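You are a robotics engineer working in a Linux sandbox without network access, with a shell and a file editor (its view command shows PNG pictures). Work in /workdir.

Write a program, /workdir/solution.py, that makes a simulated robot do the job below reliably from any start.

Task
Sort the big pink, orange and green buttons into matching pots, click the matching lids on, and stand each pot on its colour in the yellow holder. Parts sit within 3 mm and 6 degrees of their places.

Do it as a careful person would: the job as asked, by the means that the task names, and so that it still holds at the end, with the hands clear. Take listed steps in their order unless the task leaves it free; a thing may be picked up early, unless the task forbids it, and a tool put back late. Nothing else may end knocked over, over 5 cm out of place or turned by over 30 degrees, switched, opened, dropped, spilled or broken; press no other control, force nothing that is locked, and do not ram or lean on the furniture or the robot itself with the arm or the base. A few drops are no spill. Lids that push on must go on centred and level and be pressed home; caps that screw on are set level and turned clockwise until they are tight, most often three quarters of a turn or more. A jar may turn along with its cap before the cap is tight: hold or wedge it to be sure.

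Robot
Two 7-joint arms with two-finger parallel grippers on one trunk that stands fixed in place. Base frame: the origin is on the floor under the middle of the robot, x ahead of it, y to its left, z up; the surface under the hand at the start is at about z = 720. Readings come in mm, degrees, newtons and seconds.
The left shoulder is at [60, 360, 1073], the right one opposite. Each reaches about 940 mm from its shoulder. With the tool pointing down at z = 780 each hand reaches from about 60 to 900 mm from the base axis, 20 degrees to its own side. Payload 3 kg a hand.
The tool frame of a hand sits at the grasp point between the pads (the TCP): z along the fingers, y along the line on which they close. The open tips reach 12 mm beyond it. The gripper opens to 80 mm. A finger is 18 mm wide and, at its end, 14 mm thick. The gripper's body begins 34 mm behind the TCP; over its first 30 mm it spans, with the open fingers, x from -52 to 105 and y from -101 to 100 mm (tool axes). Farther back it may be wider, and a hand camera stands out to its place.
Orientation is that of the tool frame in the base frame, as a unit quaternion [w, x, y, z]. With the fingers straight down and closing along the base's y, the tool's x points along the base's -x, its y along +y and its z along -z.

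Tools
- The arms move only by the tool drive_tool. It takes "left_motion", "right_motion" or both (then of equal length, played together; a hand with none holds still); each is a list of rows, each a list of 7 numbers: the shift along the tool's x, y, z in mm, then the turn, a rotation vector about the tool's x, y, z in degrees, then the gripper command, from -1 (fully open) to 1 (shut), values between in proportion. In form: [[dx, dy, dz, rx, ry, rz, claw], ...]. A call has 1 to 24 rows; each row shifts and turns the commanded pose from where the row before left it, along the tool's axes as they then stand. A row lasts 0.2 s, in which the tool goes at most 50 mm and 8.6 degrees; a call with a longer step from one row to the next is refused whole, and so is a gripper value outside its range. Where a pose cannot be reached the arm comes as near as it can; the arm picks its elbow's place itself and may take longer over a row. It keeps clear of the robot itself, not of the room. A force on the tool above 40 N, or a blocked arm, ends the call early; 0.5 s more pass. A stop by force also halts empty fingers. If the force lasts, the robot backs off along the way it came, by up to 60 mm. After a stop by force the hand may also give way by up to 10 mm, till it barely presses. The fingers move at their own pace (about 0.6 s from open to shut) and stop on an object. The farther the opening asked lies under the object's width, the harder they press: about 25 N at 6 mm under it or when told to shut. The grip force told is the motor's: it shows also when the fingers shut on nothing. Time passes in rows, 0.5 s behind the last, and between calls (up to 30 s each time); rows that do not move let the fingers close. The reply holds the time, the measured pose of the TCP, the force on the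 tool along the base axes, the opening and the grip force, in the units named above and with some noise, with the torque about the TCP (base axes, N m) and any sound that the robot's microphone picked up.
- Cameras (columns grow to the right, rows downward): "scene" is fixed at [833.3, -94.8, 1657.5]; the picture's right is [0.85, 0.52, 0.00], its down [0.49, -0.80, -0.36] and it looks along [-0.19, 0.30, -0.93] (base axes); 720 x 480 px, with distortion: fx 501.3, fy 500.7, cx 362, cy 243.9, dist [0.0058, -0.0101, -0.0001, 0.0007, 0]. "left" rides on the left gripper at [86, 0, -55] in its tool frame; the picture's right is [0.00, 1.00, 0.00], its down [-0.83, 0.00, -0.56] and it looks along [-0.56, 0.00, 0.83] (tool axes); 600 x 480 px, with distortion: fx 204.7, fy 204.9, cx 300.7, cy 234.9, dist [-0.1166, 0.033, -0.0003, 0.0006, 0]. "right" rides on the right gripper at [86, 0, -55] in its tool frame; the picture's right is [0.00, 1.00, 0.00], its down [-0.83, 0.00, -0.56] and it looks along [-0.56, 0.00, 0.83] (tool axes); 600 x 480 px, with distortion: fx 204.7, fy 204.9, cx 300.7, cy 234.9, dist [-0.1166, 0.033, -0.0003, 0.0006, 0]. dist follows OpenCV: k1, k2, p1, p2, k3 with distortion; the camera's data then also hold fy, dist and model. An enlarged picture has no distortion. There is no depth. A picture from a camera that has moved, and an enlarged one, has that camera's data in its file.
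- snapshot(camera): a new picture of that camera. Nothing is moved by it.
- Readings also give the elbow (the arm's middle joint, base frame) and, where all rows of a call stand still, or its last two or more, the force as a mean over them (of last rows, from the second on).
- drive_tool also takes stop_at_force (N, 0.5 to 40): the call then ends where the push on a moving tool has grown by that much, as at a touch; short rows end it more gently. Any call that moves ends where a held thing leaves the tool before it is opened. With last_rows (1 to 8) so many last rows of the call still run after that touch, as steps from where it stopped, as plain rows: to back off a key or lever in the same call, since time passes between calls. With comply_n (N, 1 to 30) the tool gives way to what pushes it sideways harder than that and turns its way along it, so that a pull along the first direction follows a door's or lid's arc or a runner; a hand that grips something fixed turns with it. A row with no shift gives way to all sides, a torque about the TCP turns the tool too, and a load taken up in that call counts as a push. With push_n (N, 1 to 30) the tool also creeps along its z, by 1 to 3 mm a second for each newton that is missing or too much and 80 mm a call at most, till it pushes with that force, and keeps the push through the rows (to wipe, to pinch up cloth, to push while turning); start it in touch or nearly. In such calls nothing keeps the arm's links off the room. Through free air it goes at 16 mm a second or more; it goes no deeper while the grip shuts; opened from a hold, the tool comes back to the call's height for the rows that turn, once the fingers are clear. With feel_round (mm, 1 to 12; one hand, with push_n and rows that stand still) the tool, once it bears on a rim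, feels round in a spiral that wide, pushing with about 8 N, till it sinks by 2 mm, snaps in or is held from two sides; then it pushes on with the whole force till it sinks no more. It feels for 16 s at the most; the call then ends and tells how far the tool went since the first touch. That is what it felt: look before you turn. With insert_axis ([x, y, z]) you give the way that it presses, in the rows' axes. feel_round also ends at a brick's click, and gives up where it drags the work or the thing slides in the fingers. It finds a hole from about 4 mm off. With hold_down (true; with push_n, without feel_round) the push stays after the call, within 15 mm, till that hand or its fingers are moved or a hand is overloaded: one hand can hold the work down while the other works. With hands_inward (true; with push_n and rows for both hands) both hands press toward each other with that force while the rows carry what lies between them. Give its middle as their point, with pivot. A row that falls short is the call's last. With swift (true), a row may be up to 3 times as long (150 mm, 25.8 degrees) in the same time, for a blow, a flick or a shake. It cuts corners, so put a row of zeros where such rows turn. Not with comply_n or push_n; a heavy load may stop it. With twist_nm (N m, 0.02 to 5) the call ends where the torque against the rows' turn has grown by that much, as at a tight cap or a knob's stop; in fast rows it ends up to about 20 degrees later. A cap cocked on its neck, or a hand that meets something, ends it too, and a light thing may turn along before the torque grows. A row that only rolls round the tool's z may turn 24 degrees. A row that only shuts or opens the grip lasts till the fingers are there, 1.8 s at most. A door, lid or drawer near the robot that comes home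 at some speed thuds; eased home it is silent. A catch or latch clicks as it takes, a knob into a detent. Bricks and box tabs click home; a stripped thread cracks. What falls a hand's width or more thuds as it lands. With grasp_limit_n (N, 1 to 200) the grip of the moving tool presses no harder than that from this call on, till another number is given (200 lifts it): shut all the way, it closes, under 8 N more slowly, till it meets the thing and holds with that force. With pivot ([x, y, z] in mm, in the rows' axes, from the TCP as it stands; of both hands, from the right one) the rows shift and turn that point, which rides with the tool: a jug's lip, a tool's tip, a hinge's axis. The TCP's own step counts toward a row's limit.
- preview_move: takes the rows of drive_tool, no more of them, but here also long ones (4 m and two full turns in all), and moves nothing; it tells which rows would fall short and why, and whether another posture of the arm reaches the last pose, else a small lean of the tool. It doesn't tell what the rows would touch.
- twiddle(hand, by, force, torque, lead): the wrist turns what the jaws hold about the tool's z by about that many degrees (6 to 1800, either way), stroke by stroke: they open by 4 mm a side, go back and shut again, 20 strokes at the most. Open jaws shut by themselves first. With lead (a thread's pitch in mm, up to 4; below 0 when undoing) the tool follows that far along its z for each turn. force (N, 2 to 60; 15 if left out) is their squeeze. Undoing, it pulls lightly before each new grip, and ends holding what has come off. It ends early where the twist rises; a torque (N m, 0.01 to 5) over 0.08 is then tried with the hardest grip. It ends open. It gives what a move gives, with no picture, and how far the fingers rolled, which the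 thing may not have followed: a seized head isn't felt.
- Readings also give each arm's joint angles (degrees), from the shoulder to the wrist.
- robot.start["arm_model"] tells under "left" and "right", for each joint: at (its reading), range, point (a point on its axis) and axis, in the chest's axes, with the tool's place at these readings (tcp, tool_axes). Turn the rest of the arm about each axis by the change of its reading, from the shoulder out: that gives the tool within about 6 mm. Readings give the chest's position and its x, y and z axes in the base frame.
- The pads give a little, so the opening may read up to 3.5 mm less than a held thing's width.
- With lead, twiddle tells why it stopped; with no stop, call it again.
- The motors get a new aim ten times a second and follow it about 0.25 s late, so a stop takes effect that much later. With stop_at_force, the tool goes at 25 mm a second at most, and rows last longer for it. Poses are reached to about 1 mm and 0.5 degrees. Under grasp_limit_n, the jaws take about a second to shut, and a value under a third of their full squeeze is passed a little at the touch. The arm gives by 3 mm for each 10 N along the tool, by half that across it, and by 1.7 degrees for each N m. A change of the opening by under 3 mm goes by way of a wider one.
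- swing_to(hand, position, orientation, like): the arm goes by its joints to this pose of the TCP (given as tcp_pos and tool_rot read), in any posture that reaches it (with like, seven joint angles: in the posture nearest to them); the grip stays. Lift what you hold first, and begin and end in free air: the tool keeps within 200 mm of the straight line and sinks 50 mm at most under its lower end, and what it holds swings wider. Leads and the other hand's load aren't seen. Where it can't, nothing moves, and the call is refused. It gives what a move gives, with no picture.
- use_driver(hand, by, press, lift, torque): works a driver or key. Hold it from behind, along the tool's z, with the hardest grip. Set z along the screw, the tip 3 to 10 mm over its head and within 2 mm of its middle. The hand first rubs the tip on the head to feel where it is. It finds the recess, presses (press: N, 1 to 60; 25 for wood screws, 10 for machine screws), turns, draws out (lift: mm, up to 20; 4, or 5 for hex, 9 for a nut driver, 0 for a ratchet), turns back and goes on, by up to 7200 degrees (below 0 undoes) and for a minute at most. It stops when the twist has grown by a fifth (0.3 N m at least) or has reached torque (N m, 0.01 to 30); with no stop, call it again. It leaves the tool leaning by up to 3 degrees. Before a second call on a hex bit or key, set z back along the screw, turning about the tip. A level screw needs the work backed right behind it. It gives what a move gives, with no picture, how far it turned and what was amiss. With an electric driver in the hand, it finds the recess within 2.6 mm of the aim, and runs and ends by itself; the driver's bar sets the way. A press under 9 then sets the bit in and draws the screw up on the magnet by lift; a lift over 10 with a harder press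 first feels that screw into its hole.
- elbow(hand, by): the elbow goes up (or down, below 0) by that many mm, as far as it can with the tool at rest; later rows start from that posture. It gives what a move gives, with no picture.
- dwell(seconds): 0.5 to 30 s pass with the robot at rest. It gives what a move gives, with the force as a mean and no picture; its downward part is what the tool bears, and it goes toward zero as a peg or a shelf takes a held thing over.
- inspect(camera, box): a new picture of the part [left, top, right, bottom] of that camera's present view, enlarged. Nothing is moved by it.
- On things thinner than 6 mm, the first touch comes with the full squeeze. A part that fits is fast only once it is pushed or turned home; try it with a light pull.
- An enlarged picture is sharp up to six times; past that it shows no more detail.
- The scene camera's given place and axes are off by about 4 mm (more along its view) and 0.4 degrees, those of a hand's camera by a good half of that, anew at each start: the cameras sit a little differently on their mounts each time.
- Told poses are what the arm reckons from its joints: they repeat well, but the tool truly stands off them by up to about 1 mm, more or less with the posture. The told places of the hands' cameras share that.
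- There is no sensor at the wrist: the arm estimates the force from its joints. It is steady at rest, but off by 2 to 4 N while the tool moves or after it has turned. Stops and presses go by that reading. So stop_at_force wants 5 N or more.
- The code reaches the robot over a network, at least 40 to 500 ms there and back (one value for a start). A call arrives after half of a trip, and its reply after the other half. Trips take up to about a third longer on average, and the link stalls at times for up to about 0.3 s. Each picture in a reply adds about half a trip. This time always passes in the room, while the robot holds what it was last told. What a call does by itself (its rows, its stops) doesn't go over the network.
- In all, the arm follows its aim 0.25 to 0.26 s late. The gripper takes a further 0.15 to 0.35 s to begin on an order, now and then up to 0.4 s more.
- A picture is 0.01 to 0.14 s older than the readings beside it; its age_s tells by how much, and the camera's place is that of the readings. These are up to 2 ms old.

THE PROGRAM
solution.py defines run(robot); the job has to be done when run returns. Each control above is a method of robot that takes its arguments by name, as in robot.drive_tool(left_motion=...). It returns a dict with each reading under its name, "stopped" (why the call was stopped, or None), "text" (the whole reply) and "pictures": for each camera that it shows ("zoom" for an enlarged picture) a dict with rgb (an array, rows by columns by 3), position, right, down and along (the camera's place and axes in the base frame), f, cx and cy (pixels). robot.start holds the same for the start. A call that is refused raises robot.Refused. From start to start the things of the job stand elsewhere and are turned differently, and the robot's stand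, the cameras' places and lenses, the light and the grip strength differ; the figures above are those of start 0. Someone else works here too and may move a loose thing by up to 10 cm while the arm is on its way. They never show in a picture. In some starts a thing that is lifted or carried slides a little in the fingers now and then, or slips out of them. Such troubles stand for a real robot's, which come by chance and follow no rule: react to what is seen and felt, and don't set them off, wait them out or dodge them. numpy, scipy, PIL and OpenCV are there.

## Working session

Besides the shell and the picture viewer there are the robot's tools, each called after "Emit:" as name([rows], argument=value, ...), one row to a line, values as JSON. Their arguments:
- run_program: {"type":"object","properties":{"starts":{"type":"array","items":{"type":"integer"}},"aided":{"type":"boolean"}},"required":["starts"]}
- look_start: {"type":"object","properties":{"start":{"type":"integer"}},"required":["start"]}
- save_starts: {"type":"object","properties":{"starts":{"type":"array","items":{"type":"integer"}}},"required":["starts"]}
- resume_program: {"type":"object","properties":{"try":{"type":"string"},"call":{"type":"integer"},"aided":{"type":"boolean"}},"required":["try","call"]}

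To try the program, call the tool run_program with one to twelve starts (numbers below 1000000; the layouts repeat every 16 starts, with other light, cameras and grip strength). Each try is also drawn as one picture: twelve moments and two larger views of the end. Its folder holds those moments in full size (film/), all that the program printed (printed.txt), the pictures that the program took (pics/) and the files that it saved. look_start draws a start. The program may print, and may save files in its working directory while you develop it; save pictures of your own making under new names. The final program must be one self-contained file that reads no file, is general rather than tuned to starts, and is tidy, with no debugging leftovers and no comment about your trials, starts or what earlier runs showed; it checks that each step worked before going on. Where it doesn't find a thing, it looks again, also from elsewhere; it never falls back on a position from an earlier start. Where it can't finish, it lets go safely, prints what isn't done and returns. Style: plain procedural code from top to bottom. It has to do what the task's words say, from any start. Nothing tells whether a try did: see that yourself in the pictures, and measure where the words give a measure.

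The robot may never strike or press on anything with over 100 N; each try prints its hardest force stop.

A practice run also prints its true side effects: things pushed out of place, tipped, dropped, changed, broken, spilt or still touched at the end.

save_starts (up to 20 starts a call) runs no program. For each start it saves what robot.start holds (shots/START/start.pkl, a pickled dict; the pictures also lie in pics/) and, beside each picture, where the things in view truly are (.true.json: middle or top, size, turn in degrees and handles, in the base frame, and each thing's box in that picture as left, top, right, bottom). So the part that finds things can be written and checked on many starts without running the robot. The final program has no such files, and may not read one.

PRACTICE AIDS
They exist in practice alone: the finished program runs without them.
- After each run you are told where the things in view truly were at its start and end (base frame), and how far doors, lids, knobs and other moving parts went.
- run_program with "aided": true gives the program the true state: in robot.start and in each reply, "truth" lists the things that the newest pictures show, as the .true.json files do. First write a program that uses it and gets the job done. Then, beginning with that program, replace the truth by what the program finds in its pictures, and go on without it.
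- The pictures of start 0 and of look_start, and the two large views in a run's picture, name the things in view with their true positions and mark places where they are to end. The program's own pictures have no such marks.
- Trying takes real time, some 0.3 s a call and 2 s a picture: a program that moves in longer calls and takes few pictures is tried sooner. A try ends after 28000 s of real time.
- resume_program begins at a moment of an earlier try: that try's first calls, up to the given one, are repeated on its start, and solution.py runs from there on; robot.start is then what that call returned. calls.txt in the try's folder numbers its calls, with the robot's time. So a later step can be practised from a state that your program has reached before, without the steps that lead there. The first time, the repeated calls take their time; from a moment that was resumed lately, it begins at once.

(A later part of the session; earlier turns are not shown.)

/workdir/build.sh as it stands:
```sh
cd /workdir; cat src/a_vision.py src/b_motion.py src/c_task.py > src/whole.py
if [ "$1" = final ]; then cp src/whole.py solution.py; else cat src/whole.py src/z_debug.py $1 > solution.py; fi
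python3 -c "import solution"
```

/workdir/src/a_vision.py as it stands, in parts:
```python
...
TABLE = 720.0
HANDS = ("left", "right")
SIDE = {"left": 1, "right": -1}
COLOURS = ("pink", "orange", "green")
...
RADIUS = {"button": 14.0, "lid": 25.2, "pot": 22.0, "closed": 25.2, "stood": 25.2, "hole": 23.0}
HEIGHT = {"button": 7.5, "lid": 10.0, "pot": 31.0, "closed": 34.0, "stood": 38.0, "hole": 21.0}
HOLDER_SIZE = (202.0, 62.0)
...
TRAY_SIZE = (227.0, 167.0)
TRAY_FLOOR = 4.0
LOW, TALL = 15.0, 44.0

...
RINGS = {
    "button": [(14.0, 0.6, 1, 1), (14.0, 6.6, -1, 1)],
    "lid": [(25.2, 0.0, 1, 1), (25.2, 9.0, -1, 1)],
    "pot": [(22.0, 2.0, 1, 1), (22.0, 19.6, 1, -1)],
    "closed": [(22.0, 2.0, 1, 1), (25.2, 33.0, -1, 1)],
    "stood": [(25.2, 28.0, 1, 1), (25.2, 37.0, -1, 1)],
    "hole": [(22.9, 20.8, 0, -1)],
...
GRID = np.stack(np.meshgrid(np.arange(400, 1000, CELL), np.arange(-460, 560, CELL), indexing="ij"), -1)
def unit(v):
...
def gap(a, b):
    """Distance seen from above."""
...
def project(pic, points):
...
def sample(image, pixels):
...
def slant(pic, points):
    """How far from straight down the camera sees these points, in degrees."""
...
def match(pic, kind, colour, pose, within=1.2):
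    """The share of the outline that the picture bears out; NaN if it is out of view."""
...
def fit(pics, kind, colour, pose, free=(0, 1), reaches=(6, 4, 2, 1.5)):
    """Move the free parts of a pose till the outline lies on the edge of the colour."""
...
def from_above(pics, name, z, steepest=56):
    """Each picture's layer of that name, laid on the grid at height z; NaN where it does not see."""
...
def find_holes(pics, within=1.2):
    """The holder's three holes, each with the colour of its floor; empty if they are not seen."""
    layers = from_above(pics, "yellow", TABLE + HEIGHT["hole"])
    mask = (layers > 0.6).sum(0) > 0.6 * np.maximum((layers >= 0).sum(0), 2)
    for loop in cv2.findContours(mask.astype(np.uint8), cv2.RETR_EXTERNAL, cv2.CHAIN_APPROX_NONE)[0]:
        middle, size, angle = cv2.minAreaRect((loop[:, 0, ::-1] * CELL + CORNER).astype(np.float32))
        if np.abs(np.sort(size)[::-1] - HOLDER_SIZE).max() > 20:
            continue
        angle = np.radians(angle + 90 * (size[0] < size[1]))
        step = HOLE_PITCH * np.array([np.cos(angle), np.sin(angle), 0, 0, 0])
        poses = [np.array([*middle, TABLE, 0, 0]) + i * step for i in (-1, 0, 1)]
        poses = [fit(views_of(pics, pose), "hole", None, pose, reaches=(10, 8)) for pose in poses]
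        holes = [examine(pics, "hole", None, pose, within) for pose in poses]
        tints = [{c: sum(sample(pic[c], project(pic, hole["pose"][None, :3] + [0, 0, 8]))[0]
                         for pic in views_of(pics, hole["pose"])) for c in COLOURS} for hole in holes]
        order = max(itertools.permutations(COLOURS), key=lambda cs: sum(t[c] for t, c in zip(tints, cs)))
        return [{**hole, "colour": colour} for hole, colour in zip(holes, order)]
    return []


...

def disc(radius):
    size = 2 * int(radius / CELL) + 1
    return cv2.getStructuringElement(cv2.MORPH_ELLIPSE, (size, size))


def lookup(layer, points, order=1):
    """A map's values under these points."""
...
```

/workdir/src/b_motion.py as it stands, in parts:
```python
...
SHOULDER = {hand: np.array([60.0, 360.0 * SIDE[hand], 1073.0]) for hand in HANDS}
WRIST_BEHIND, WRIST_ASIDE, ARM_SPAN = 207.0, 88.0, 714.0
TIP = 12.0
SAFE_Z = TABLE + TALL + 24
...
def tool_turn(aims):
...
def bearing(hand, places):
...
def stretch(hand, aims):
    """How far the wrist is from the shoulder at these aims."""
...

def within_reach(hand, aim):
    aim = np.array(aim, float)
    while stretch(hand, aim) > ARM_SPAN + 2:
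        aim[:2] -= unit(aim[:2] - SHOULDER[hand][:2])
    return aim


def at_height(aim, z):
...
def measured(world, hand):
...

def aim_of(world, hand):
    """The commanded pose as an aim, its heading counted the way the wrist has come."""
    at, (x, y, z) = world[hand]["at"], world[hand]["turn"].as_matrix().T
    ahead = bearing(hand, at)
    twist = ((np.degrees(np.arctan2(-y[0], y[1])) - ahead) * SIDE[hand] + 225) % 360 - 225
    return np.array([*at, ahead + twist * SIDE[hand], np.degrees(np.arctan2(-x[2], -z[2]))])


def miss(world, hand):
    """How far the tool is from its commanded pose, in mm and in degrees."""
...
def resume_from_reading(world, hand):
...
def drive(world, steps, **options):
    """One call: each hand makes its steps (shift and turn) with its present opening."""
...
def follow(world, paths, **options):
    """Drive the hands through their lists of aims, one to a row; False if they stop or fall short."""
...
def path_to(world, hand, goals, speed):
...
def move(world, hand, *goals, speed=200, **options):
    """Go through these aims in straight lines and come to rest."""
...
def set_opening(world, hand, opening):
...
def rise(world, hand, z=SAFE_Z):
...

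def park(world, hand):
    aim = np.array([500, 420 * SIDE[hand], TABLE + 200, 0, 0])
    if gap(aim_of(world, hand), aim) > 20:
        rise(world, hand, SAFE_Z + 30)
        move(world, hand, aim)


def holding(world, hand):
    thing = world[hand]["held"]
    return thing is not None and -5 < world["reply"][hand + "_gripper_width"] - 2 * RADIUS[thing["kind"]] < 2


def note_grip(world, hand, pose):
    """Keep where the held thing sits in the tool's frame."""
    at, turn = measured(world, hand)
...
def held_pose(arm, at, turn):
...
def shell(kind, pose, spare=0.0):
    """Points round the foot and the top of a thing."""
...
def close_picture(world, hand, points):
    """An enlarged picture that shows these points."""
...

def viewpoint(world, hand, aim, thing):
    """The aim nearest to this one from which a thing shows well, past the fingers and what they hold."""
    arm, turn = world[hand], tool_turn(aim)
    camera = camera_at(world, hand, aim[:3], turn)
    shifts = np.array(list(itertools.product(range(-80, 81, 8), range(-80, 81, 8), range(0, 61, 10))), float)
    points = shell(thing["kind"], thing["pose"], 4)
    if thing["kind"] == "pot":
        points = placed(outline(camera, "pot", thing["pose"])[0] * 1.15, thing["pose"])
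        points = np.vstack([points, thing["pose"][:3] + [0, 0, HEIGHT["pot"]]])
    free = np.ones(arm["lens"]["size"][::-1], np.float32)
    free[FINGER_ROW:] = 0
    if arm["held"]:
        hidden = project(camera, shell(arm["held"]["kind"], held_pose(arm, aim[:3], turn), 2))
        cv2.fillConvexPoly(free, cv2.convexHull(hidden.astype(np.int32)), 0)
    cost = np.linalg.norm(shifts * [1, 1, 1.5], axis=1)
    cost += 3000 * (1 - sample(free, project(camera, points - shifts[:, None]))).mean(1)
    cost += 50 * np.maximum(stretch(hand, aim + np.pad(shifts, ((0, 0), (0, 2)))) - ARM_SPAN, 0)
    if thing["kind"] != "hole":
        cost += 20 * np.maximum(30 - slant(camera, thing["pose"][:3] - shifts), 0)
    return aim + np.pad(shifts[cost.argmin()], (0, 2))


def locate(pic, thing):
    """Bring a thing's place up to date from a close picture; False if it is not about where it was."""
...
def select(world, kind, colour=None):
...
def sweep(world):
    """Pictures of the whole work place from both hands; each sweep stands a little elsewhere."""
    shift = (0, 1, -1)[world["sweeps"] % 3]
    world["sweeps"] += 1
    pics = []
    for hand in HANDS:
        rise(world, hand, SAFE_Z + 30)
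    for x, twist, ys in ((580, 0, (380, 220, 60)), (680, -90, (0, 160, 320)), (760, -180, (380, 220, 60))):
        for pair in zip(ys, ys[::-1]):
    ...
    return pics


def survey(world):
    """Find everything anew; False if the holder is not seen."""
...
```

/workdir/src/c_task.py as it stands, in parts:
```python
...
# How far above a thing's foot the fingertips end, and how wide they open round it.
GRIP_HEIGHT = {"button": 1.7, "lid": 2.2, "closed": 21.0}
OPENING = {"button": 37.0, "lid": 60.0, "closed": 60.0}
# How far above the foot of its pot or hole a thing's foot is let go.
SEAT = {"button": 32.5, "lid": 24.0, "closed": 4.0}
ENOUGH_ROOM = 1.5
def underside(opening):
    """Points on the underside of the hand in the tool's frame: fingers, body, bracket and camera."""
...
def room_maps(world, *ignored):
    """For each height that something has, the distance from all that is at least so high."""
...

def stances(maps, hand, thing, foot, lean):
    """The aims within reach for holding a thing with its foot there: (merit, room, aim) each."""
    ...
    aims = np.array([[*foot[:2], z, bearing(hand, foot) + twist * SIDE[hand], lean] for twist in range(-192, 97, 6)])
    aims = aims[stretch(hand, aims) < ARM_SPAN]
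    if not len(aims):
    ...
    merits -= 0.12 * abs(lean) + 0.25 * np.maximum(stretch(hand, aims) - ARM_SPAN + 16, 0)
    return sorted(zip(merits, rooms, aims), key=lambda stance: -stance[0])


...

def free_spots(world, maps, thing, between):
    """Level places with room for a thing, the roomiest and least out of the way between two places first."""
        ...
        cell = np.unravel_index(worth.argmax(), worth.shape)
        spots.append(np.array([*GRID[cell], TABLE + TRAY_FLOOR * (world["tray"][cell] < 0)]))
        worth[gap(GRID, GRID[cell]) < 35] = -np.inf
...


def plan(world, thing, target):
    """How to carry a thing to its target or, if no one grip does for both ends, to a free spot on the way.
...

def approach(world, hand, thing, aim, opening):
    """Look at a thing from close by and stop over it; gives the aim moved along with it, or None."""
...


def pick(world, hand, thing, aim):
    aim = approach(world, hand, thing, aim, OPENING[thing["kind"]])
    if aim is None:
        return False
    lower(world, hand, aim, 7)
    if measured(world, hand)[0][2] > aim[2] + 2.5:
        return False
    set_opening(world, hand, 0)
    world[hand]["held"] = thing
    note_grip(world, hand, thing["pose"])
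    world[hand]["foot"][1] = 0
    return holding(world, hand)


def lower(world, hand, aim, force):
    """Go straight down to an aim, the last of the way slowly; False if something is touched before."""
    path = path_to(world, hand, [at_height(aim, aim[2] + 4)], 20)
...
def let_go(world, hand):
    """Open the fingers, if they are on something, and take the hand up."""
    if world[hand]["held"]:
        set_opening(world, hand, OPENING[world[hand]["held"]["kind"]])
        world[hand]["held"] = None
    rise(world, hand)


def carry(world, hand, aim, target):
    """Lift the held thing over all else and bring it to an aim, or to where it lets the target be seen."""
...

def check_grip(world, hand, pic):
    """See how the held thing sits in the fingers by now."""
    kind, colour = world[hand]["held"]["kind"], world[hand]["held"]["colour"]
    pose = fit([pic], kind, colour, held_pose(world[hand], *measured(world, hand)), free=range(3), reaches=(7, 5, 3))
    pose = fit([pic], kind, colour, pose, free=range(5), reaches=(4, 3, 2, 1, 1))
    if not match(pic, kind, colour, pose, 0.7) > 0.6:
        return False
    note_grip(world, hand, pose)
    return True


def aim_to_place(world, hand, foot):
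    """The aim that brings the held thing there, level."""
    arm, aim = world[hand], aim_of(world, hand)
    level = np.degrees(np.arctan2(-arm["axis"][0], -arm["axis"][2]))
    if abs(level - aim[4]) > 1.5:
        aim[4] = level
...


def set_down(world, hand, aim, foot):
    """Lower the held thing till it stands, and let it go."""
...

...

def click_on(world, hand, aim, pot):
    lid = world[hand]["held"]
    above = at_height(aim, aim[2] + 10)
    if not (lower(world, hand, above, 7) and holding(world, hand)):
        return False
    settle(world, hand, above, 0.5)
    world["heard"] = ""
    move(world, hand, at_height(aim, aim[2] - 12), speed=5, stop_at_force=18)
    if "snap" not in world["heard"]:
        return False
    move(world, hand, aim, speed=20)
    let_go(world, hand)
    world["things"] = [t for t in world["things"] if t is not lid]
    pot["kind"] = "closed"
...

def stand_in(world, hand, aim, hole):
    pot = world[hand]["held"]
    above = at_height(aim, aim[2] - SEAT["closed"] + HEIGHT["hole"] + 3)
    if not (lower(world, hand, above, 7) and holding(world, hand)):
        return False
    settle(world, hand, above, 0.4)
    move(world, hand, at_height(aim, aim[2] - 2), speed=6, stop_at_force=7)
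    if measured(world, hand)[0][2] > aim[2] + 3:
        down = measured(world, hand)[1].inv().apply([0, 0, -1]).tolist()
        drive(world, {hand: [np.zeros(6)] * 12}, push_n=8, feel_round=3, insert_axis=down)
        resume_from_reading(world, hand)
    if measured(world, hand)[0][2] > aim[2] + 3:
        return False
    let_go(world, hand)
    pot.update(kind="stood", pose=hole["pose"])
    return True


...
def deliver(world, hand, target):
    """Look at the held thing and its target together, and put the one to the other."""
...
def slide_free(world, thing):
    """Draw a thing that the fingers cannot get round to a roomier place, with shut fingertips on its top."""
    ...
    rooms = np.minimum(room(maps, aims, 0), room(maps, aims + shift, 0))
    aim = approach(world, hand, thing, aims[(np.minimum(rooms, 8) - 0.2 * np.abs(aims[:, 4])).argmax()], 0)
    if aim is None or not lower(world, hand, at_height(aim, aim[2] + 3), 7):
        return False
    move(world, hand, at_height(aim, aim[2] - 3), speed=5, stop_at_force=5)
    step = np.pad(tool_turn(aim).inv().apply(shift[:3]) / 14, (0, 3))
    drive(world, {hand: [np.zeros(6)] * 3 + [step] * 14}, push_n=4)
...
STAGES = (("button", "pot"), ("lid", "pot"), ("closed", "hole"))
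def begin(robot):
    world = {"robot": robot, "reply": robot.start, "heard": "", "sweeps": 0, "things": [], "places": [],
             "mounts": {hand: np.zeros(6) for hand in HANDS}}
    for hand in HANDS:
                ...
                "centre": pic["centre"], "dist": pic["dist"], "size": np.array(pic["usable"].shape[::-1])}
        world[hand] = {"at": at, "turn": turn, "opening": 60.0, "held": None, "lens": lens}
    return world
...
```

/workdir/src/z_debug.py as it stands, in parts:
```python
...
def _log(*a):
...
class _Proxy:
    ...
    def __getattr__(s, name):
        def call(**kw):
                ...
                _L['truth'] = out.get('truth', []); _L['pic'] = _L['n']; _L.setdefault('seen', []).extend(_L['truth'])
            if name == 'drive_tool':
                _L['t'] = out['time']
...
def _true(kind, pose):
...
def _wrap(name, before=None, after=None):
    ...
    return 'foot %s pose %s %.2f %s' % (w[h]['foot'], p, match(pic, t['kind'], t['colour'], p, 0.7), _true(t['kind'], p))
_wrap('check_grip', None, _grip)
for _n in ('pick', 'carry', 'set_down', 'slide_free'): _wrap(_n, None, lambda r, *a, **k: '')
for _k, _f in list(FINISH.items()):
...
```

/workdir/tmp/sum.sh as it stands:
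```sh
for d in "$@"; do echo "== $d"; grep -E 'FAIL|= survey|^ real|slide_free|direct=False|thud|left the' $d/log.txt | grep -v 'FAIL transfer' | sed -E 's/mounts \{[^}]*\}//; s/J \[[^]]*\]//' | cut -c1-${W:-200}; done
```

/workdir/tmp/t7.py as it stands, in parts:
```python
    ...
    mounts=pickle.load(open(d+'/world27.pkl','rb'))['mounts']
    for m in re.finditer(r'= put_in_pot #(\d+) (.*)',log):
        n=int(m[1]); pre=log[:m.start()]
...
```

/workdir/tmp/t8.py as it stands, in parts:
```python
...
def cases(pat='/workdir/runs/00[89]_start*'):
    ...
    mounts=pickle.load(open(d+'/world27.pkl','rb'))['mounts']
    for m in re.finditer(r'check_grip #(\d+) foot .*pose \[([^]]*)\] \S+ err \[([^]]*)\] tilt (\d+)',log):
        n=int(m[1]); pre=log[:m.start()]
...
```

```bash
cd /workdir && cp -r src src_v1 && python3 - <<'E'
import re
def sub(path, pairs):
    s=open(path).read()
    for a,b in pairs:
        assert s.count(a)==1,(path,a,s.count(a))
        s=s.replace(a,b)
    open(path,'w').write(s)
def setfn(path,name,new):
    s=open(path).read()
    m=re.search(r'^def %s\(.*?(?=\n\n\n|\n*\Z)'%name,s,re.S|re.M)
    assert m,name
    s=s[:m.start()]+new.strip('\n')+s[m.end()+(0 if new else 3):]
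    open(path,'w').write(s)
import inspect
open('tmp/ed.py','w').write('''import re
A,B,C,Z=('/workdir/src/'+n+'.py' for n in ('a_vision','b_motion','c_task','z_debug'))
def sub(path, *pairs):
    s=open(path).read()
    for a,b in zip(pairs[::2],pairs[1::2]):
        assert s.count(a)==1,(path,a,s.count(a))
        s=s.replace(a,b)
    open(path,'w').write(s)
def setfn(path,name,new):
    s=open(path).read()
    m=re.search(r'^def %s\\(.*?(?=\\n\\n\\n|\\n*\\Z)'%name,s,re.S|re.M)
    assert m,name
    s=s[:m.start()]+new.strip('\\n')+s[m.end()+(0 if new else 3):]
    open(path,'w').write(s)
''')
E
cat > tmp/e1.py <<'E'
from ed import *
sub(A,'[(14.0, 0.6, 1, 1), (14.0, 6.6, -1, 1)]','[(13.8, 0.3, 1, 1), (13.8, 7.0, -1, 1)]',
 '(25.2, 9.0, -1, 1)','(25.0, 9.5, -1, 1)','(25.2, 33.0, -1, 1)','(25.0, 33.5, -1, 1)',
 '[(25.2, 28.0, 1, 1), (25.2, 37.0, -1, 1)]','[(25.2, 29.0, 1, 1), (25.0, 38.5, -1, 1)]','"stood": 38.0','"stood": 39.0',
 'TRAY_FLOOR = 4.0\n','TRAY_FLOOR, POT_FLOOR, HOLE_FLOOR = 4.0, 4.0, 5.0\nEYELET_PITCH = 6.0\n',
 '''    layers = from_above(pics, "yellow", TABLE + HEIGHT["hole"])
    mask = (layers > 0.6).sum(0) > 0.6 * np.maximum((layers >= 0).sum(0), 2)
''','''    layers = from_above(pics, "yellow", TABLE + HEIGHT["hole"])
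    covered = sum(from_above(pics, colour, TABLE + HEIGHT["hole"]) for colour in COLOURS)
    mask = (layers > 0.6).sum(0) > 0.6 * np.maximum((covered < 0.5).sum(0), 2)
''',
'''def disc(radius):''','''def stack_count(pic, pot):
    """How many buttons lie in a pot, from how far the top one's four eyelets are; 0 if none lies flat."""
    level = pot["pose"][:3] + [0, 0, POT_FLOOR + 2 * HEIGHT["button"] - 1]
    grid = np.stack(np.meshgrid(*[np.arange(-20, 20, 0.2)] * 2, [0], indexing="ij"), -1)[:, :, 0]
    light = np.log(sample(pic["rgb"], project(pic, grid + level)).max(2) + 0.05)
    bars = [bar.astype(np.uint8) for bar in (np.ones((1, 21)), np.ones((21, 1)), np.eye(15), np.eye(15)[::-1])]
    spots = cv2.GaussianBlur(np.min([cv2.morphologyEx(light, cv2.MORPH_BLACKHAT, bar) for bar in bars], axis=0), (0, 0), 3)
    peaks = (spots == ndimage.maximum_filter(spots, 15)) & (spots > 0.15)
    eyelets = []
    for i in np.argsort(-spots[peaks])[:10]:
        weights = np.maximum(spots - spots[peaks][i] / 2, 0) * (gap(grid, grid[peaks][i]) < 2)
        eyelets.append(np.average(grid.reshape(-1, 3), axis=0, weights=weights.ravel()))
    for four in itertools.combinations(eyelets, 4):
        sides = np.sort([gap(a, b) for a, b in itertools.combinations(four, 2)]) / np.sqrt([1, 1, 1, 1, 2, 2])
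        if sides.std() < 0.2 and abs(sides.mean() - EYELET_PITCH) < 0.8:
            return max(1, round(2 + (pic["eye"][2] - level[2]) * (1 - EYELET_PITCH / sides.mean()) / HEIGHT["button"]))
    return 0


def disc(radius):''')

sub(B,'WRIST_BEHIND, WRIST_ASIDE, ARM_SPAN = 207.0, 88.0, 714.0','UPPER_ARM, FOREARM, ARM_SPAN = 327.0, 393.0, 714.0\nWRIST_BEHIND, WRIST_ASIDE = 207.0, 88.0',
'''def within_reach(hand, aim):''','''def wrist_bend(hand, aims):
    """By how many degrees the wrist is bent down at these aims; near none it would flip over."""
    axis, span = tool_turn(aims).apply([0, 0, 1]), np.minimum(stretch(hand, aims), ARM_SPAN)
    out = aims[..., :3] - WRIST_BEHIND * axis - SHOULDER[hand]
    lean = np.arctan2((axis[..., :2] * unit(out[..., :2])).sum(-1), -axis[..., 2])
    slope = np.arcsin((out[..., 2] - WRIST_ASIDE * np.sin(lean)) / span)
    elbow = np.arccos((span ** 2 + FOREARM ** 2 - UPPER_ARM ** 2) / (2 * span * FOREARM))
    return 78 + np.degrees(slope - elbow - lean)


def within_reach(hand, aim):''')
setfn(B,'settle','''
def settle(world, hand, within):
    """Take up most of what the tool stands off its commanded pose."""
    arm, aim = world[hand], aim_of(world, hand)
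    for _ in range(2):
        shift, turn = miss(world, hand)
        if shift > within or turn > 0.6:
            resume_from_reading(world, hand)
            arm["at"] = 0.6 * arm["at"] + 0.4 * aim[:3]
            move(world, hand, aim)


def descend(world, hand, z, force, speed=20):
    """Go straight down to z, the last of the way slowly; False if the push grows by that force before."""
    aim = aim_of(world, hand)
    path = path_to(world, hand, [at_height(aim, min(z + 4, aim[2]))], speed)
    path += [at_height(aim, min(z + above, aim[2])) for above in (2.7, 1.6, 0.7, 0)]
    if follow(world, {hand: path}, stop_at_force=force):
        return True
    if "row's line" in world["reply"]["text"]:
        world[hand].update(at=np.array([*aim[:2], world[hand]["at"][2]]), turn=tool_turn(aim))
    return False
''')
setfn(B,'park','''
def park(world, hand):
    """Take a hand out of the way; an arm that has wound itself up gets its first posture back."""
    aim, place = aim_of(world, hand), np.array([500, 420 * SIDE[hand], TABLE + 200])
    if gap(aim, place) < 20:
        return
    rise(world, hand, SAFE_Z + 30)
    arrived = move(world, hand, np.array([*place, aim[3] - bearing(hand, aim) + bearing(hand, place), 0]))
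    if not arrived or abs(world["reply"][hand + "_joint angles"][4]) > 100:
        x, y, z, w = tool_turn([*place, 0, 0]).as_quat()
        world["reply"] = world["robot"].swing_to(hand=hand, position=place.tolist(), orientation=[w, x, y, z],
                                                 like=list(world["robot"].start[hand + "_joint angles"]))
        resume_from_reading(world, hand)
''')
sub(B,'def viewpoint(world, hand, aim, thing):','def viewpoint(world, hand, aim, thing, slants=(30, 90)):',
'''        cost += 20 * np.maximum(30 - slant(camera, thing["pose"][:3] - shifts), 0)
''','''        seen = slant(camera, thing["pose"][:3] - shifts)
        cost += 20 * np.abs(seen - np.clip(seen, *slants))
''',
'''    for hand in HANDS:
        rise(world, hand, SAFE_Z + 30)
    for x, twist''','''    for hand in HANDS:
        park(world, hand)
    for x, twist''')

sub(C,'{"button": 1.7, "lid": 2.2, "closed": 21.0}','{"button": 1.9, "lid": 2.2, "closed": 21.0}','"closed": 4.0}','"closed": HOLE_FLOOR}',
 'aims = aims[stretch(hand, aims) < ARM_SPAN]','aims = aims[(stretch(hand, aims) < ARM_SPAN) & (wrist_bend(hand, aims) > 12)]',
 'def stances(maps, hand, thing, foot, lean):','def stances(world, maps, hand, thing, foot, lean):',
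 '''    return sorted(zip(merits''','''    for failed in world[hand]["failed"]:
        merits -= 4 * (gap(aims, failed) < 15) * (np.abs(aims[:, 3] - failed[3]) < 25)
    return sorted(zip(merits''')
s=open(C).read().replace('stances(maps,','stances(world, maps,'); open(C,'w').write(s)
setfn(C,'approach','''
def look_at(world, hand, thing, aim, slants=(30, 90)):
    """A close picture of a thing, taken from near this aim; None if the hand does not get there."""
    if move(world, hand, viewpoint(world, hand, at_height(aim, SAFE_Z), thing, slants)):
        return close_picture(world, hand, shell(thing["kind"], thing["pose"], 12))
    return None


def confirm(world, hand, thing, aim):
    pic = look_at(world, hand, thing, aim)
    return pic is not None and locate(pic, thing)


def approach(world, hand, thing, aim, opening):
    """Look at a thing from close by and stop over it, at the aim moved along with what was seen."""
    park(world, HANDS[1 - HANDS.index(hand)])
    rise(world, hand)
    world[hand]["opening"] = opening
    before = thing["pose"]
    if not confirm(world, hand, thing, aim):
        return False
    if not move(world, hand, at_height(aim + np.pad((thing["pose"] - before)[:2], (0, 3)), SAFE_Z - 5), speed=100):
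        return False
    settle(world, hand, 1.2)
    return True
''')
setfn(C,'pick','''
def pick(world, hand, thing, aim):
    if not approach(world, hand, thing, aim, OPENING[thing["kind"]]):
        return False
    if not descend(world, hand, aim[2], 7):
        if height_of(world, hand) > aim[2] + 2.5:
            return False
        rise(world, hand, height_of(world, hand) + 1.2)
    set_opening(world, hand, 0)
    world[hand]["held"] = thing
    note_grip(world, hand, thing["pose"])
    world[hand]["foot"][1] = 0
    if holding(world, hand) and thing["kind"] == "closed" and thing["colour"] not in world["clicked"]:
        press_home(world, hand, aim[2])
    return holding(world, hand)
''')
setfn(C,'lower','''
def press_home(world, hand, z):
    """Press the held lid down on its pot; True if it is heard to click."""
    world["heard"] = ""
    descend(world, hand, z - 15, 18, speed=5)
    if "snap" in world["heard"]:
        world["clicked"].add(world[hand]["held"]["colour"])
    ease_off(world, hand)
    return "snap" in world["heard"]


def ease_off(world, hand):
    """Stop pushing down, so that the hand stays where it is when it lets go."""
    rise(world, hand, height_of(world, hand))
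''')
sub(B,'''def aim_of(world, hand):''','''def height_of(world, hand):
    return world["reply"][hand + "_tcp_pos"][2]


def aim_of(world, hand):''')
sub(C,'''    if world[hand]["held"]:
        set_opening(''','''    if world[hand]["held"]:
        ease_off(world, hand)
        set_opening(''')
setfn(C,'check_grip','''
def check_grip(world, hand, pic):
    """See how the held thing sits by now; it has sunk or tipped only where that fits clearly better."""
    kind, colour = world[hand]["held"]["kind"], world[hand]["held"]["colour"]
    poses = [fit([pic], kind, colour, held_pose(world[hand], *measured(world, hand)), reaches=(7, 5, 3, 2, 1))]
    poses += [fit([pic], kind, colour, poses[0], range(count), (5, 3, 2, 1, 1)) for count in (3, 5)]
    scores = [match(pic, kind, colour, pose, 0.6) - 0.08 * i - 0.02 * np.linalg.norm((pose - poses[0])[:3])
              for i, pose in enumerate(poses)]
    pose = poses[np.nan_to_num(scores).argmax()]
    if not match(pic, kind, colour, pose) > 0.6:
        return False
    note_grip(world, hand, pose)
    return True
''')
sub(C,'if abs(level - aim[4]) > 1.5:','if abs(level - aim[4]) > (6 if arm["held"]["kind"] == "button" else 2):')
setfn(C,'set_down','''
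def set_down(world, hand, aim):
    """Carry the held thing to an aim, lower it till it stands and let it go; False if it met something."""
    thing = world[hand]["held"]
    if not carry(world, hand, aim, None):
        return False
    settle(world, hand, 1.2)
    descend(world, hand, aim[2] + 0.7, 6)
    if not holding(world, hand) or height_of(world, hand) > aim[2] + 6:
        return False
    thing["pose"] = np.array([*aim[:2], floor_under(world, aim), 0, 0])
    let_go(world, hand)
    return True
''')
sub(C,'''def free_spots(''','''def floor_under(world, place):
    return TABLE + TRAY_FLOOR * (lookup(world["tray"], [place], 0)[0] < 0)


def free_spots(''','TABLE + TRAY_FLOOR * (world["tray"][cell] < 0)','floor_under(world, GRID[cell])')
setfn(C,'put_in_pot','''
def count_in(world, hand, pot):
    """Look into a pot, if need be from further sides, and count its buttons."""
    for aside in ((0, 0), (0, 45), (0, -45)):
        pic = look_at(world, hand, pot, aim_of(world, hand) + np.pad(aside, (0, 3)), (12, 24))
        count = stack_count(pic, pot) if pic else 0
        if count:
            return count
    return 0


def put_in_pot(world, hand, aim, pot):
    button, before = world[hand]["held"], world["potted"][pot["colour"]]
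    over_rim = pot["pose"][2] + HEIGHT["pot"] + 1.5 - tool_turn(aim).apply(underside(0))[:, 2].min()
    settle(world, hand, 1.5)
    descend(world, hand, max(aim[2], over_rim), 7)
    if not holding(world, hand):
        return False
    let_go(world, hand)
    world["things"] = [t for t in world["things"] if t is not button]
    world["potted"][pot["colour"]] = max(before, count_in(world, hand, pot))
    return world["potted"][pot["colour"]] > before
''')
setfn(C,'click_on','''
def click_on(world, hand, aim, pot):
    lid = world[hand]["held"]
    if not (descend(world, hand, aim[2] + 10, 7) and holding(world, hand)):
        return False
    settle(world, hand, 0.7)
    if not press_home(world, hand, aim[2]):
        return False
    let_go(world, hand)
    world["things"] = [t for t in world["things"] if t is not lid]
    pot["kind"] = "closed"
    return confirm(world, hand, pot, aim)
''')
setfn(C,'stand_in','''
def stand_in(world, hand, aim, hole):
    pot = world[hand]["held"]
    if not (descend(world, hand, aim[2] - HOLE_FLOOR + HEIGHT["hole"] + 3, 7) and holding(world, hand)):
        return False
    settle(world, hand, 0.6)
    descend(world, hand, aim[2] - 2, 7, speed=6)
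    if height_of(world, hand) > aim[2] + 4:
        down = measured(world, hand)[1].inv().apply([0, 0, -1]).tolist()
        drive(world, {hand: [np.zeros(6)] * 12}, push_n=8, feel_round=3, insert_axis=down)
        resume_from_reading(world, hand)
    if height_of(world, hand) > aim[2] + 8:
        return False
    let_go(world, hand)
    pot.update(kind="stood", pose=hole["pose"])
    return confirm(world, hand, pot, aim)
''')
setfn(C,'transfer','''
def put_back(world, hand, taken):
    """Set the held thing down where it was taken or, if something is there by now, on a free spot."""
    thing = world[hand]["held"]
    if set_down(world, hand, taken) or not holding(world, hand):
        return
    maps = room_maps(world)
    aims = [stance[2] for spot in free_spots(world, maps, thing, (taken, taken))
            for stance in stances(world, maps, hand, thing, spot, taken[4])[:1]]
    if aims:
        set_down(world, hand, aims[0])


def transfer(world, thing, target):
    """Bring a thing one step nearer to its target; False if that did not go as planned."""
    route = plan(world, thing, target)
    if route is None:
        return slide_free(world, thing)
    hand = route["hand"]
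    done = pick(world, hand, thing, route["take"])
    if route["direct"]:
        done = done and carry(world, hand, route["put"], target) and deliver(world, hand, target)
    else:
        done = done and set_down(world, hand, route["put"])
    if not done:
        world[hand]["failed"] += [route["take"], route["put"]]
        if holding(world, hand):
            put_back(world, hand, route["take"])
        let_go(world, hand)
    return done
''')
sub(C,'''    aim = approach(world, hand, thing, aims[(np.minimum(rooms, 8) - 0.2 * np.abs(aims[:, 4])).argmax()], 0)
    if aim is None or not lower(world, hand, at_height(aim, aim[2] + 3), 7):
        return False
    move(world, hand, at_height(aim, aim[2] - 3), speed=5, stop_at_force=5)
''','''    aim = aims[(np.minimum(rooms, 8) - 0.2 * np.abs(aims[:, 4])).argmax()]
    if not (approach(world, hand, thing, aim, 0) and descend(world, hand, aim[2] + 3, 7)):
        return False
    if descend(world, hand, aim[2] - 4.5, 5, speed=5):
        return False
''',
'''"things": [], "places": [],
             "mounts": {hand: np.zeros(6) for hand in HANDS}}''','''"things": [], "places": [],
             "potted": dict.fromkeys(COLOURS, 0), "clicked": set(), "mounts": {hand: np.zeros(6) for hand in HANDS}}''',
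'"held": None, "lens": lens}','"held": None, "failed": [], "lens": lens}')
setfn(C,'run','''
def jobs_of(world, stage):
    jobs = [(thing, target) for thing in select(world, stage[0]) for target in select(world, stage[1], thing["colour"])]
    return sorted(jobs, key=lambda job: gap(job[0]["pose"], job[1]["pose"]))


def run(robot):
    world = begin(robot)
    for _ in range(9):
        if not survey(world):
            continue
        stages = [stage for stage in STAGES if jobs_of(world, stage)]
        if not stages:
            break
        for _ in range(24):
            jobs = jobs_of(world, stages[0])
            if not (jobs and transfer(world, *jobs[0])):
                break
    for hand in HANDS:
        park(world, hand)
''')
sub(Z,"for _n in ('pick', 'carry', 'set_down', 'slide_free')","_wrap('count_in', None, lambda r, *a: r)\nfor _n in ('pick', 'carry', 'set_down', 'slide_free', 'put_back', 'press_home')",
"            if name == 'drive_tool':","            if name == 'swing_to': _log('FAIL swing', kw)\n            if name == 'drive_tool':",
"_wrap('check_grip', None, _grip)","_wrap('check_grip', lambda w, h, pic: 'prior %s' % _true(w[h]['held']['kind'], held_pose(w[h], *measured(w, h))), _grip)")
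E
cd tmp && python3 e1.py && cd .. && sh build.sh && cat tmp/data.py tmp/t1.py
```

```text
import pickle,numpy as np
MM=pickle.load(open('/workdir/tmp/mounts.pkl','rb'))
def load(V,i):
    fn=list(MM)[i]; D=pickle.load(open(fn,'rb'))
    pics=[V.remount(V.prepare(o[1],o[0]),MM[fn][o[0]]) for o in D]
    for p in pics: p['usable'][285:]=0
    return pics
import sys,pickle,time,glob; sys.path[:0]=['/workdir/src','/workdir/tmp']
from a_vision import *
np.set_printoptions(precision=2,suppress=True,linewidth=200)
ALL={}
for fn in sorted(glob.glob('/workdir/runs/00[56]_*/survey.pkl')):
    D=pickle.load(open(fn,'rb')); t=time.time()
    pics=[prepare(o[1],o[0]) for o in D]
    for p in pics: p['usable'][285:]=0
    F=find_things(pics,2.5)+find_holes(pics,2.5)
    M=calibrate(pics,F); pics=[remount(p,M[p['hand']]) for p in pics]
    print(fn[14:26],len(F),M['left'],M['right'])
    ALL[fn]=M
    F=find_things(pics,least=0.3); H=find_holes(pics)
    T=[t for o in D for t in o[2]]
    E={}; bad=[]
    for f in F:
        n=min(T,key=lambda t:gap(t['centre'],f['pose']))
        if gap(n['centre'],f['pose'])<4 and n['name'].split()[-1]==f['kind']: E.setdefault(f['kind'],[]).append([*(f['pose'][:2]-n['centre'][:2]),f['pose'][2]-n['foot_top_z'][0],f['score']])
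        else: bad.append((f['kind'],f['colour'],f['pose'][:3].round().tolist(),round(float(f['score']),2)))
    for k,e in E.items(): e=np.array(e); print('  ',k,len(e),'mean',e.mean(0),'sd',e.std(0)[:3],'min',e[:,3].min().round(2))
    print('   bad',bad[:2])
    print('   holes',[(h['colour'],round(float(h['pose'][2]),1),round(float(h['score']),2)) for h in H],gap(H[0]['pose'],H[2]['pose']).round(2)/2,H[1]['pose'][:2],round(time.time()-t,1))
pickle.dump(ALL,open('/workdir/tmp/mounts.pkl','wb'))
```

```bash
cd /workdir && python3 - <<'E'
import sys,re,glob,numpy as np
sys.path[:0]=['src']
import whole as V
R=[]
for f in glob.glob('runs/00[89]_start*/log.txt'):
    log=open(f).read()
    for m in re.finditer(r'= plan #\d+ (\w+) direct.*take \[([^]]*)\](?:.*\n)+?.*J \[([^]]*)\]\n *(=|FAIL) pick',log):
        aim=np.array(m[2].split(),float); J=np.array(m[3].split(),float)
        R.append([V.wrist_bend(m[1],aim),J[5],J[4],J[2],aim[4]])
R=np.array(R); R=R[R[:,0].argsort()]
np.set_printoptions(precision=0,suppress=True,linewidth=200)
print(R[5:20].T); print(R[20::8].T)
E
python3 tmp/t1.py 2>&1 | grep -v holes | cut -c1-150 | head -36
```

```text
[[ -15.  -15.  -15.  -15.  -14.   -6.   -6.    0.    1.    4.    4.    6.    7.   14.   15.]
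 [ -11.  -11.  -11.   12.   -4.    1.    3.    0.   10.    4.   12.    6.   20.   14.   30.]
 [-145. -139. -141. -106. -106.  -63.  -68.  -12.  -59.   -1.  -54.   -8.  -67.    1.  -67.]
 [   5.    4.    4.   40.    9.   22.   21.   -8.   22.    3.   20.   15.   35.    0.   39.]
 [ -29.  -29.  -29.  -36.  -22.  -36.  -29.   15.  -15.   15.  -15.    8.  -29.    0.  -22.]]
[[ 15.  19.  23.  24.  26.  28.  30.  32.  34.  36.  39.  41.  43.  46.  48.  51.  58.]
 [ 23.  26.  24.  24.  35.  30.  34.  33.  34.  36.  42.  42.  46.  53.  54.  52.  59.]
 [-54. -44. -19. -11.  40. -15. -30. -16.   5.  -8. -24. -12. -21. -40. -38. -21.  -1.]
 [ 28.  24.  11.  13.  11.  10.  22.  12.  -4.   6.  19.   0.  27.  34.  32.  17.   1.]
 [-22. -15.   0.   8. -29.   0.   0.   0.   0.   0.   0.  15.  15.   0.   0.   0.   0.]]
005_start1/s 20 [-1.77  0.36 -1.61 -0.19 -0.08  0.04] [ 3.54 -0.29 -0.99  0.06 -0.08 -0.  ]
   button 9 mean [-0.45  0.53 -0.21  0.96] sd [0.26 0.3  0.19] min 0.9
   lid 3 mean [-0.51  0.67 -0.28  0.99] sd [0.33 0.45 0.06] min 0.98
   pot 3 mean [-0.27  0.59 -0.05  0.88] sd [0.13 0.12 0.13] min 0.86
   bad [('button', 'green', [852.0, 71.0, 725.0], 0.43), ('button', 'pink', [843.0, 207.0, 725.0], 0.41)]
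006_start18/ 18 [-0.21 -0.61  3.32 -0.1  -0.03  0.27] [ 0.4   0.48 -3.01 -0.07  0.05  0.11]
   lid 3 mean [-0.81  0.06 -0.13  1.  ] sd [0.24 0.52 0.11] min 0.99
   button 9 mean [0.08 0.68 0.09 0.97] sd [0.36 0.26 0.32] min 0.92
   pot 3 mean [-0.54 -0.15  0.18  0.89] sd [0.34 0.28 0.07] min 0.86
   bad [('button', 'pink', [840.0, 110.0, 726.0], 0.43), ('button', 'green', [845.0, -27.0, 726.0], 0.36)]
006_start19/ 18 [ 0.89  1.51  5.64  0.11 -0.19  0.11] [ 0.29  1.53 -0.72 -0.29  0.01  0.3 ]
   button 9 mean [-0.16  0.17 -0.07  0.98] sd [0.36 0.25 0.14] min 0.94
   lid 3 mean [-0.82  0.33 -0.08  0.99] sd [0.39 0.19 0.08] min 0.98
   pot 3 mean [-0.9   0.26  0.22  0.87] sd [0.17 0.09 0.08] min 0.87
   bad [('lid', 'orange', [742.0, 144.0, 729.0], 0.39), ('lid', 'orange', [741.0, 75.0, 729.0], 0.38)]
006_start23/ 19 [ 0.9   1.22  3.49  0.01 -0.01 -0.13] [-0.12  0.29  1.17 -0.29 -0.18  0.25]
   button 9 mean [ 0.43 -0.62 -0.1   0.99] sd [0.16 0.31 0.19] min 0.93
   lid 3 mean [ 0.61 -0.44 -0.2   0.99] sd [0.19 0.23 0.08] min 0.99
   pot 3 mean [ 0.68 -0.55  0.33  0.87] sd [0.18 0.33 0.18] min 0.86
   bad [('button', 'orange', [849.0, 74.0, 726.0], 0.42), ('button', 'green', [857.0, 5.0, 725.0], 0.38)]
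006_start24/ 19 [-0.42  0.66 -0.43 -0.05 -0.04 -0.17] [ 0.29  0.63  2.42 -0.04 -0.54 -0.14]
   button 9 mean [ 1.05 -0.78 -0.29  0.98] sd [0.17 0.2  0.15] min 0.94
   lid 3 mean [ 1.26 -0.64 -0.18  1.  ] sd [0.31 0.12 0.02] min 1.0
   pot 3 mean [ 1.41 -0.9   0.29  0.86] sd [0.42 0.05 0.11] min 0.84
   bad [('button', 'pink', [801.0, 217.0, 725.0], 0.4), ('button', 'green', [798.0, 81.0, 725.0], 0.36)]
006_start26/ 18 [ 1.09  0.12 -3.27 -0.19  0.02 -0.17] [ 0.47  2.3   3.49 -0.    0.08 -0.1 ]
   button 9 mean [-0.03 -0.96 -0.12  0.98] sd [0.48 0.48 0.15] min 0.93
   lid 3 mean [ 0.38 -0.78 -0.04  0.98] sd [0.22 0.38 0.12] min 0.97
   pot 3 mean [ 0.32 -0.35  0.27  0.87] sd [0.29 0.21 0.03] min 0.85
   bad [('lid', 'orange', [746.0, 146.0, 728.0], 0.42), ('button', 'green', [735.0, 10.0, 727.0], 0.36)]
006_start29/ 18 [2.64 0.39 0.42 0.03 0.06 0.23] [ 1.44  0.24 -0.17 -0.04  0.09  0.21]
   button 9 mean [-0.15 -0.96 -0.12  0.99] sd [0.19 0.42 0.44] min 0.92
   lid 3 mean [-0.26 -0.42 -0.26  0.99] sd [0.08 0.38 0.46] min 0.97
   pot 3 mean [-0.52 -0.42  0.03  0.88] sd [0.21 0.29 0.18] min 0.87
   bad [('lid', 'orange', [786.0, 50.0, 729.0], 0.4), ('button', 'green', [784.0, -86.0, 725.0], 0.39)]
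```

```bash
cd /workdir && sed -i 's/wrist_bend(hand, aims) > 12/wrist_bend(hand, aims) > 9/' src/c_task.py && sh build.sh
```

```text
(no output)
```

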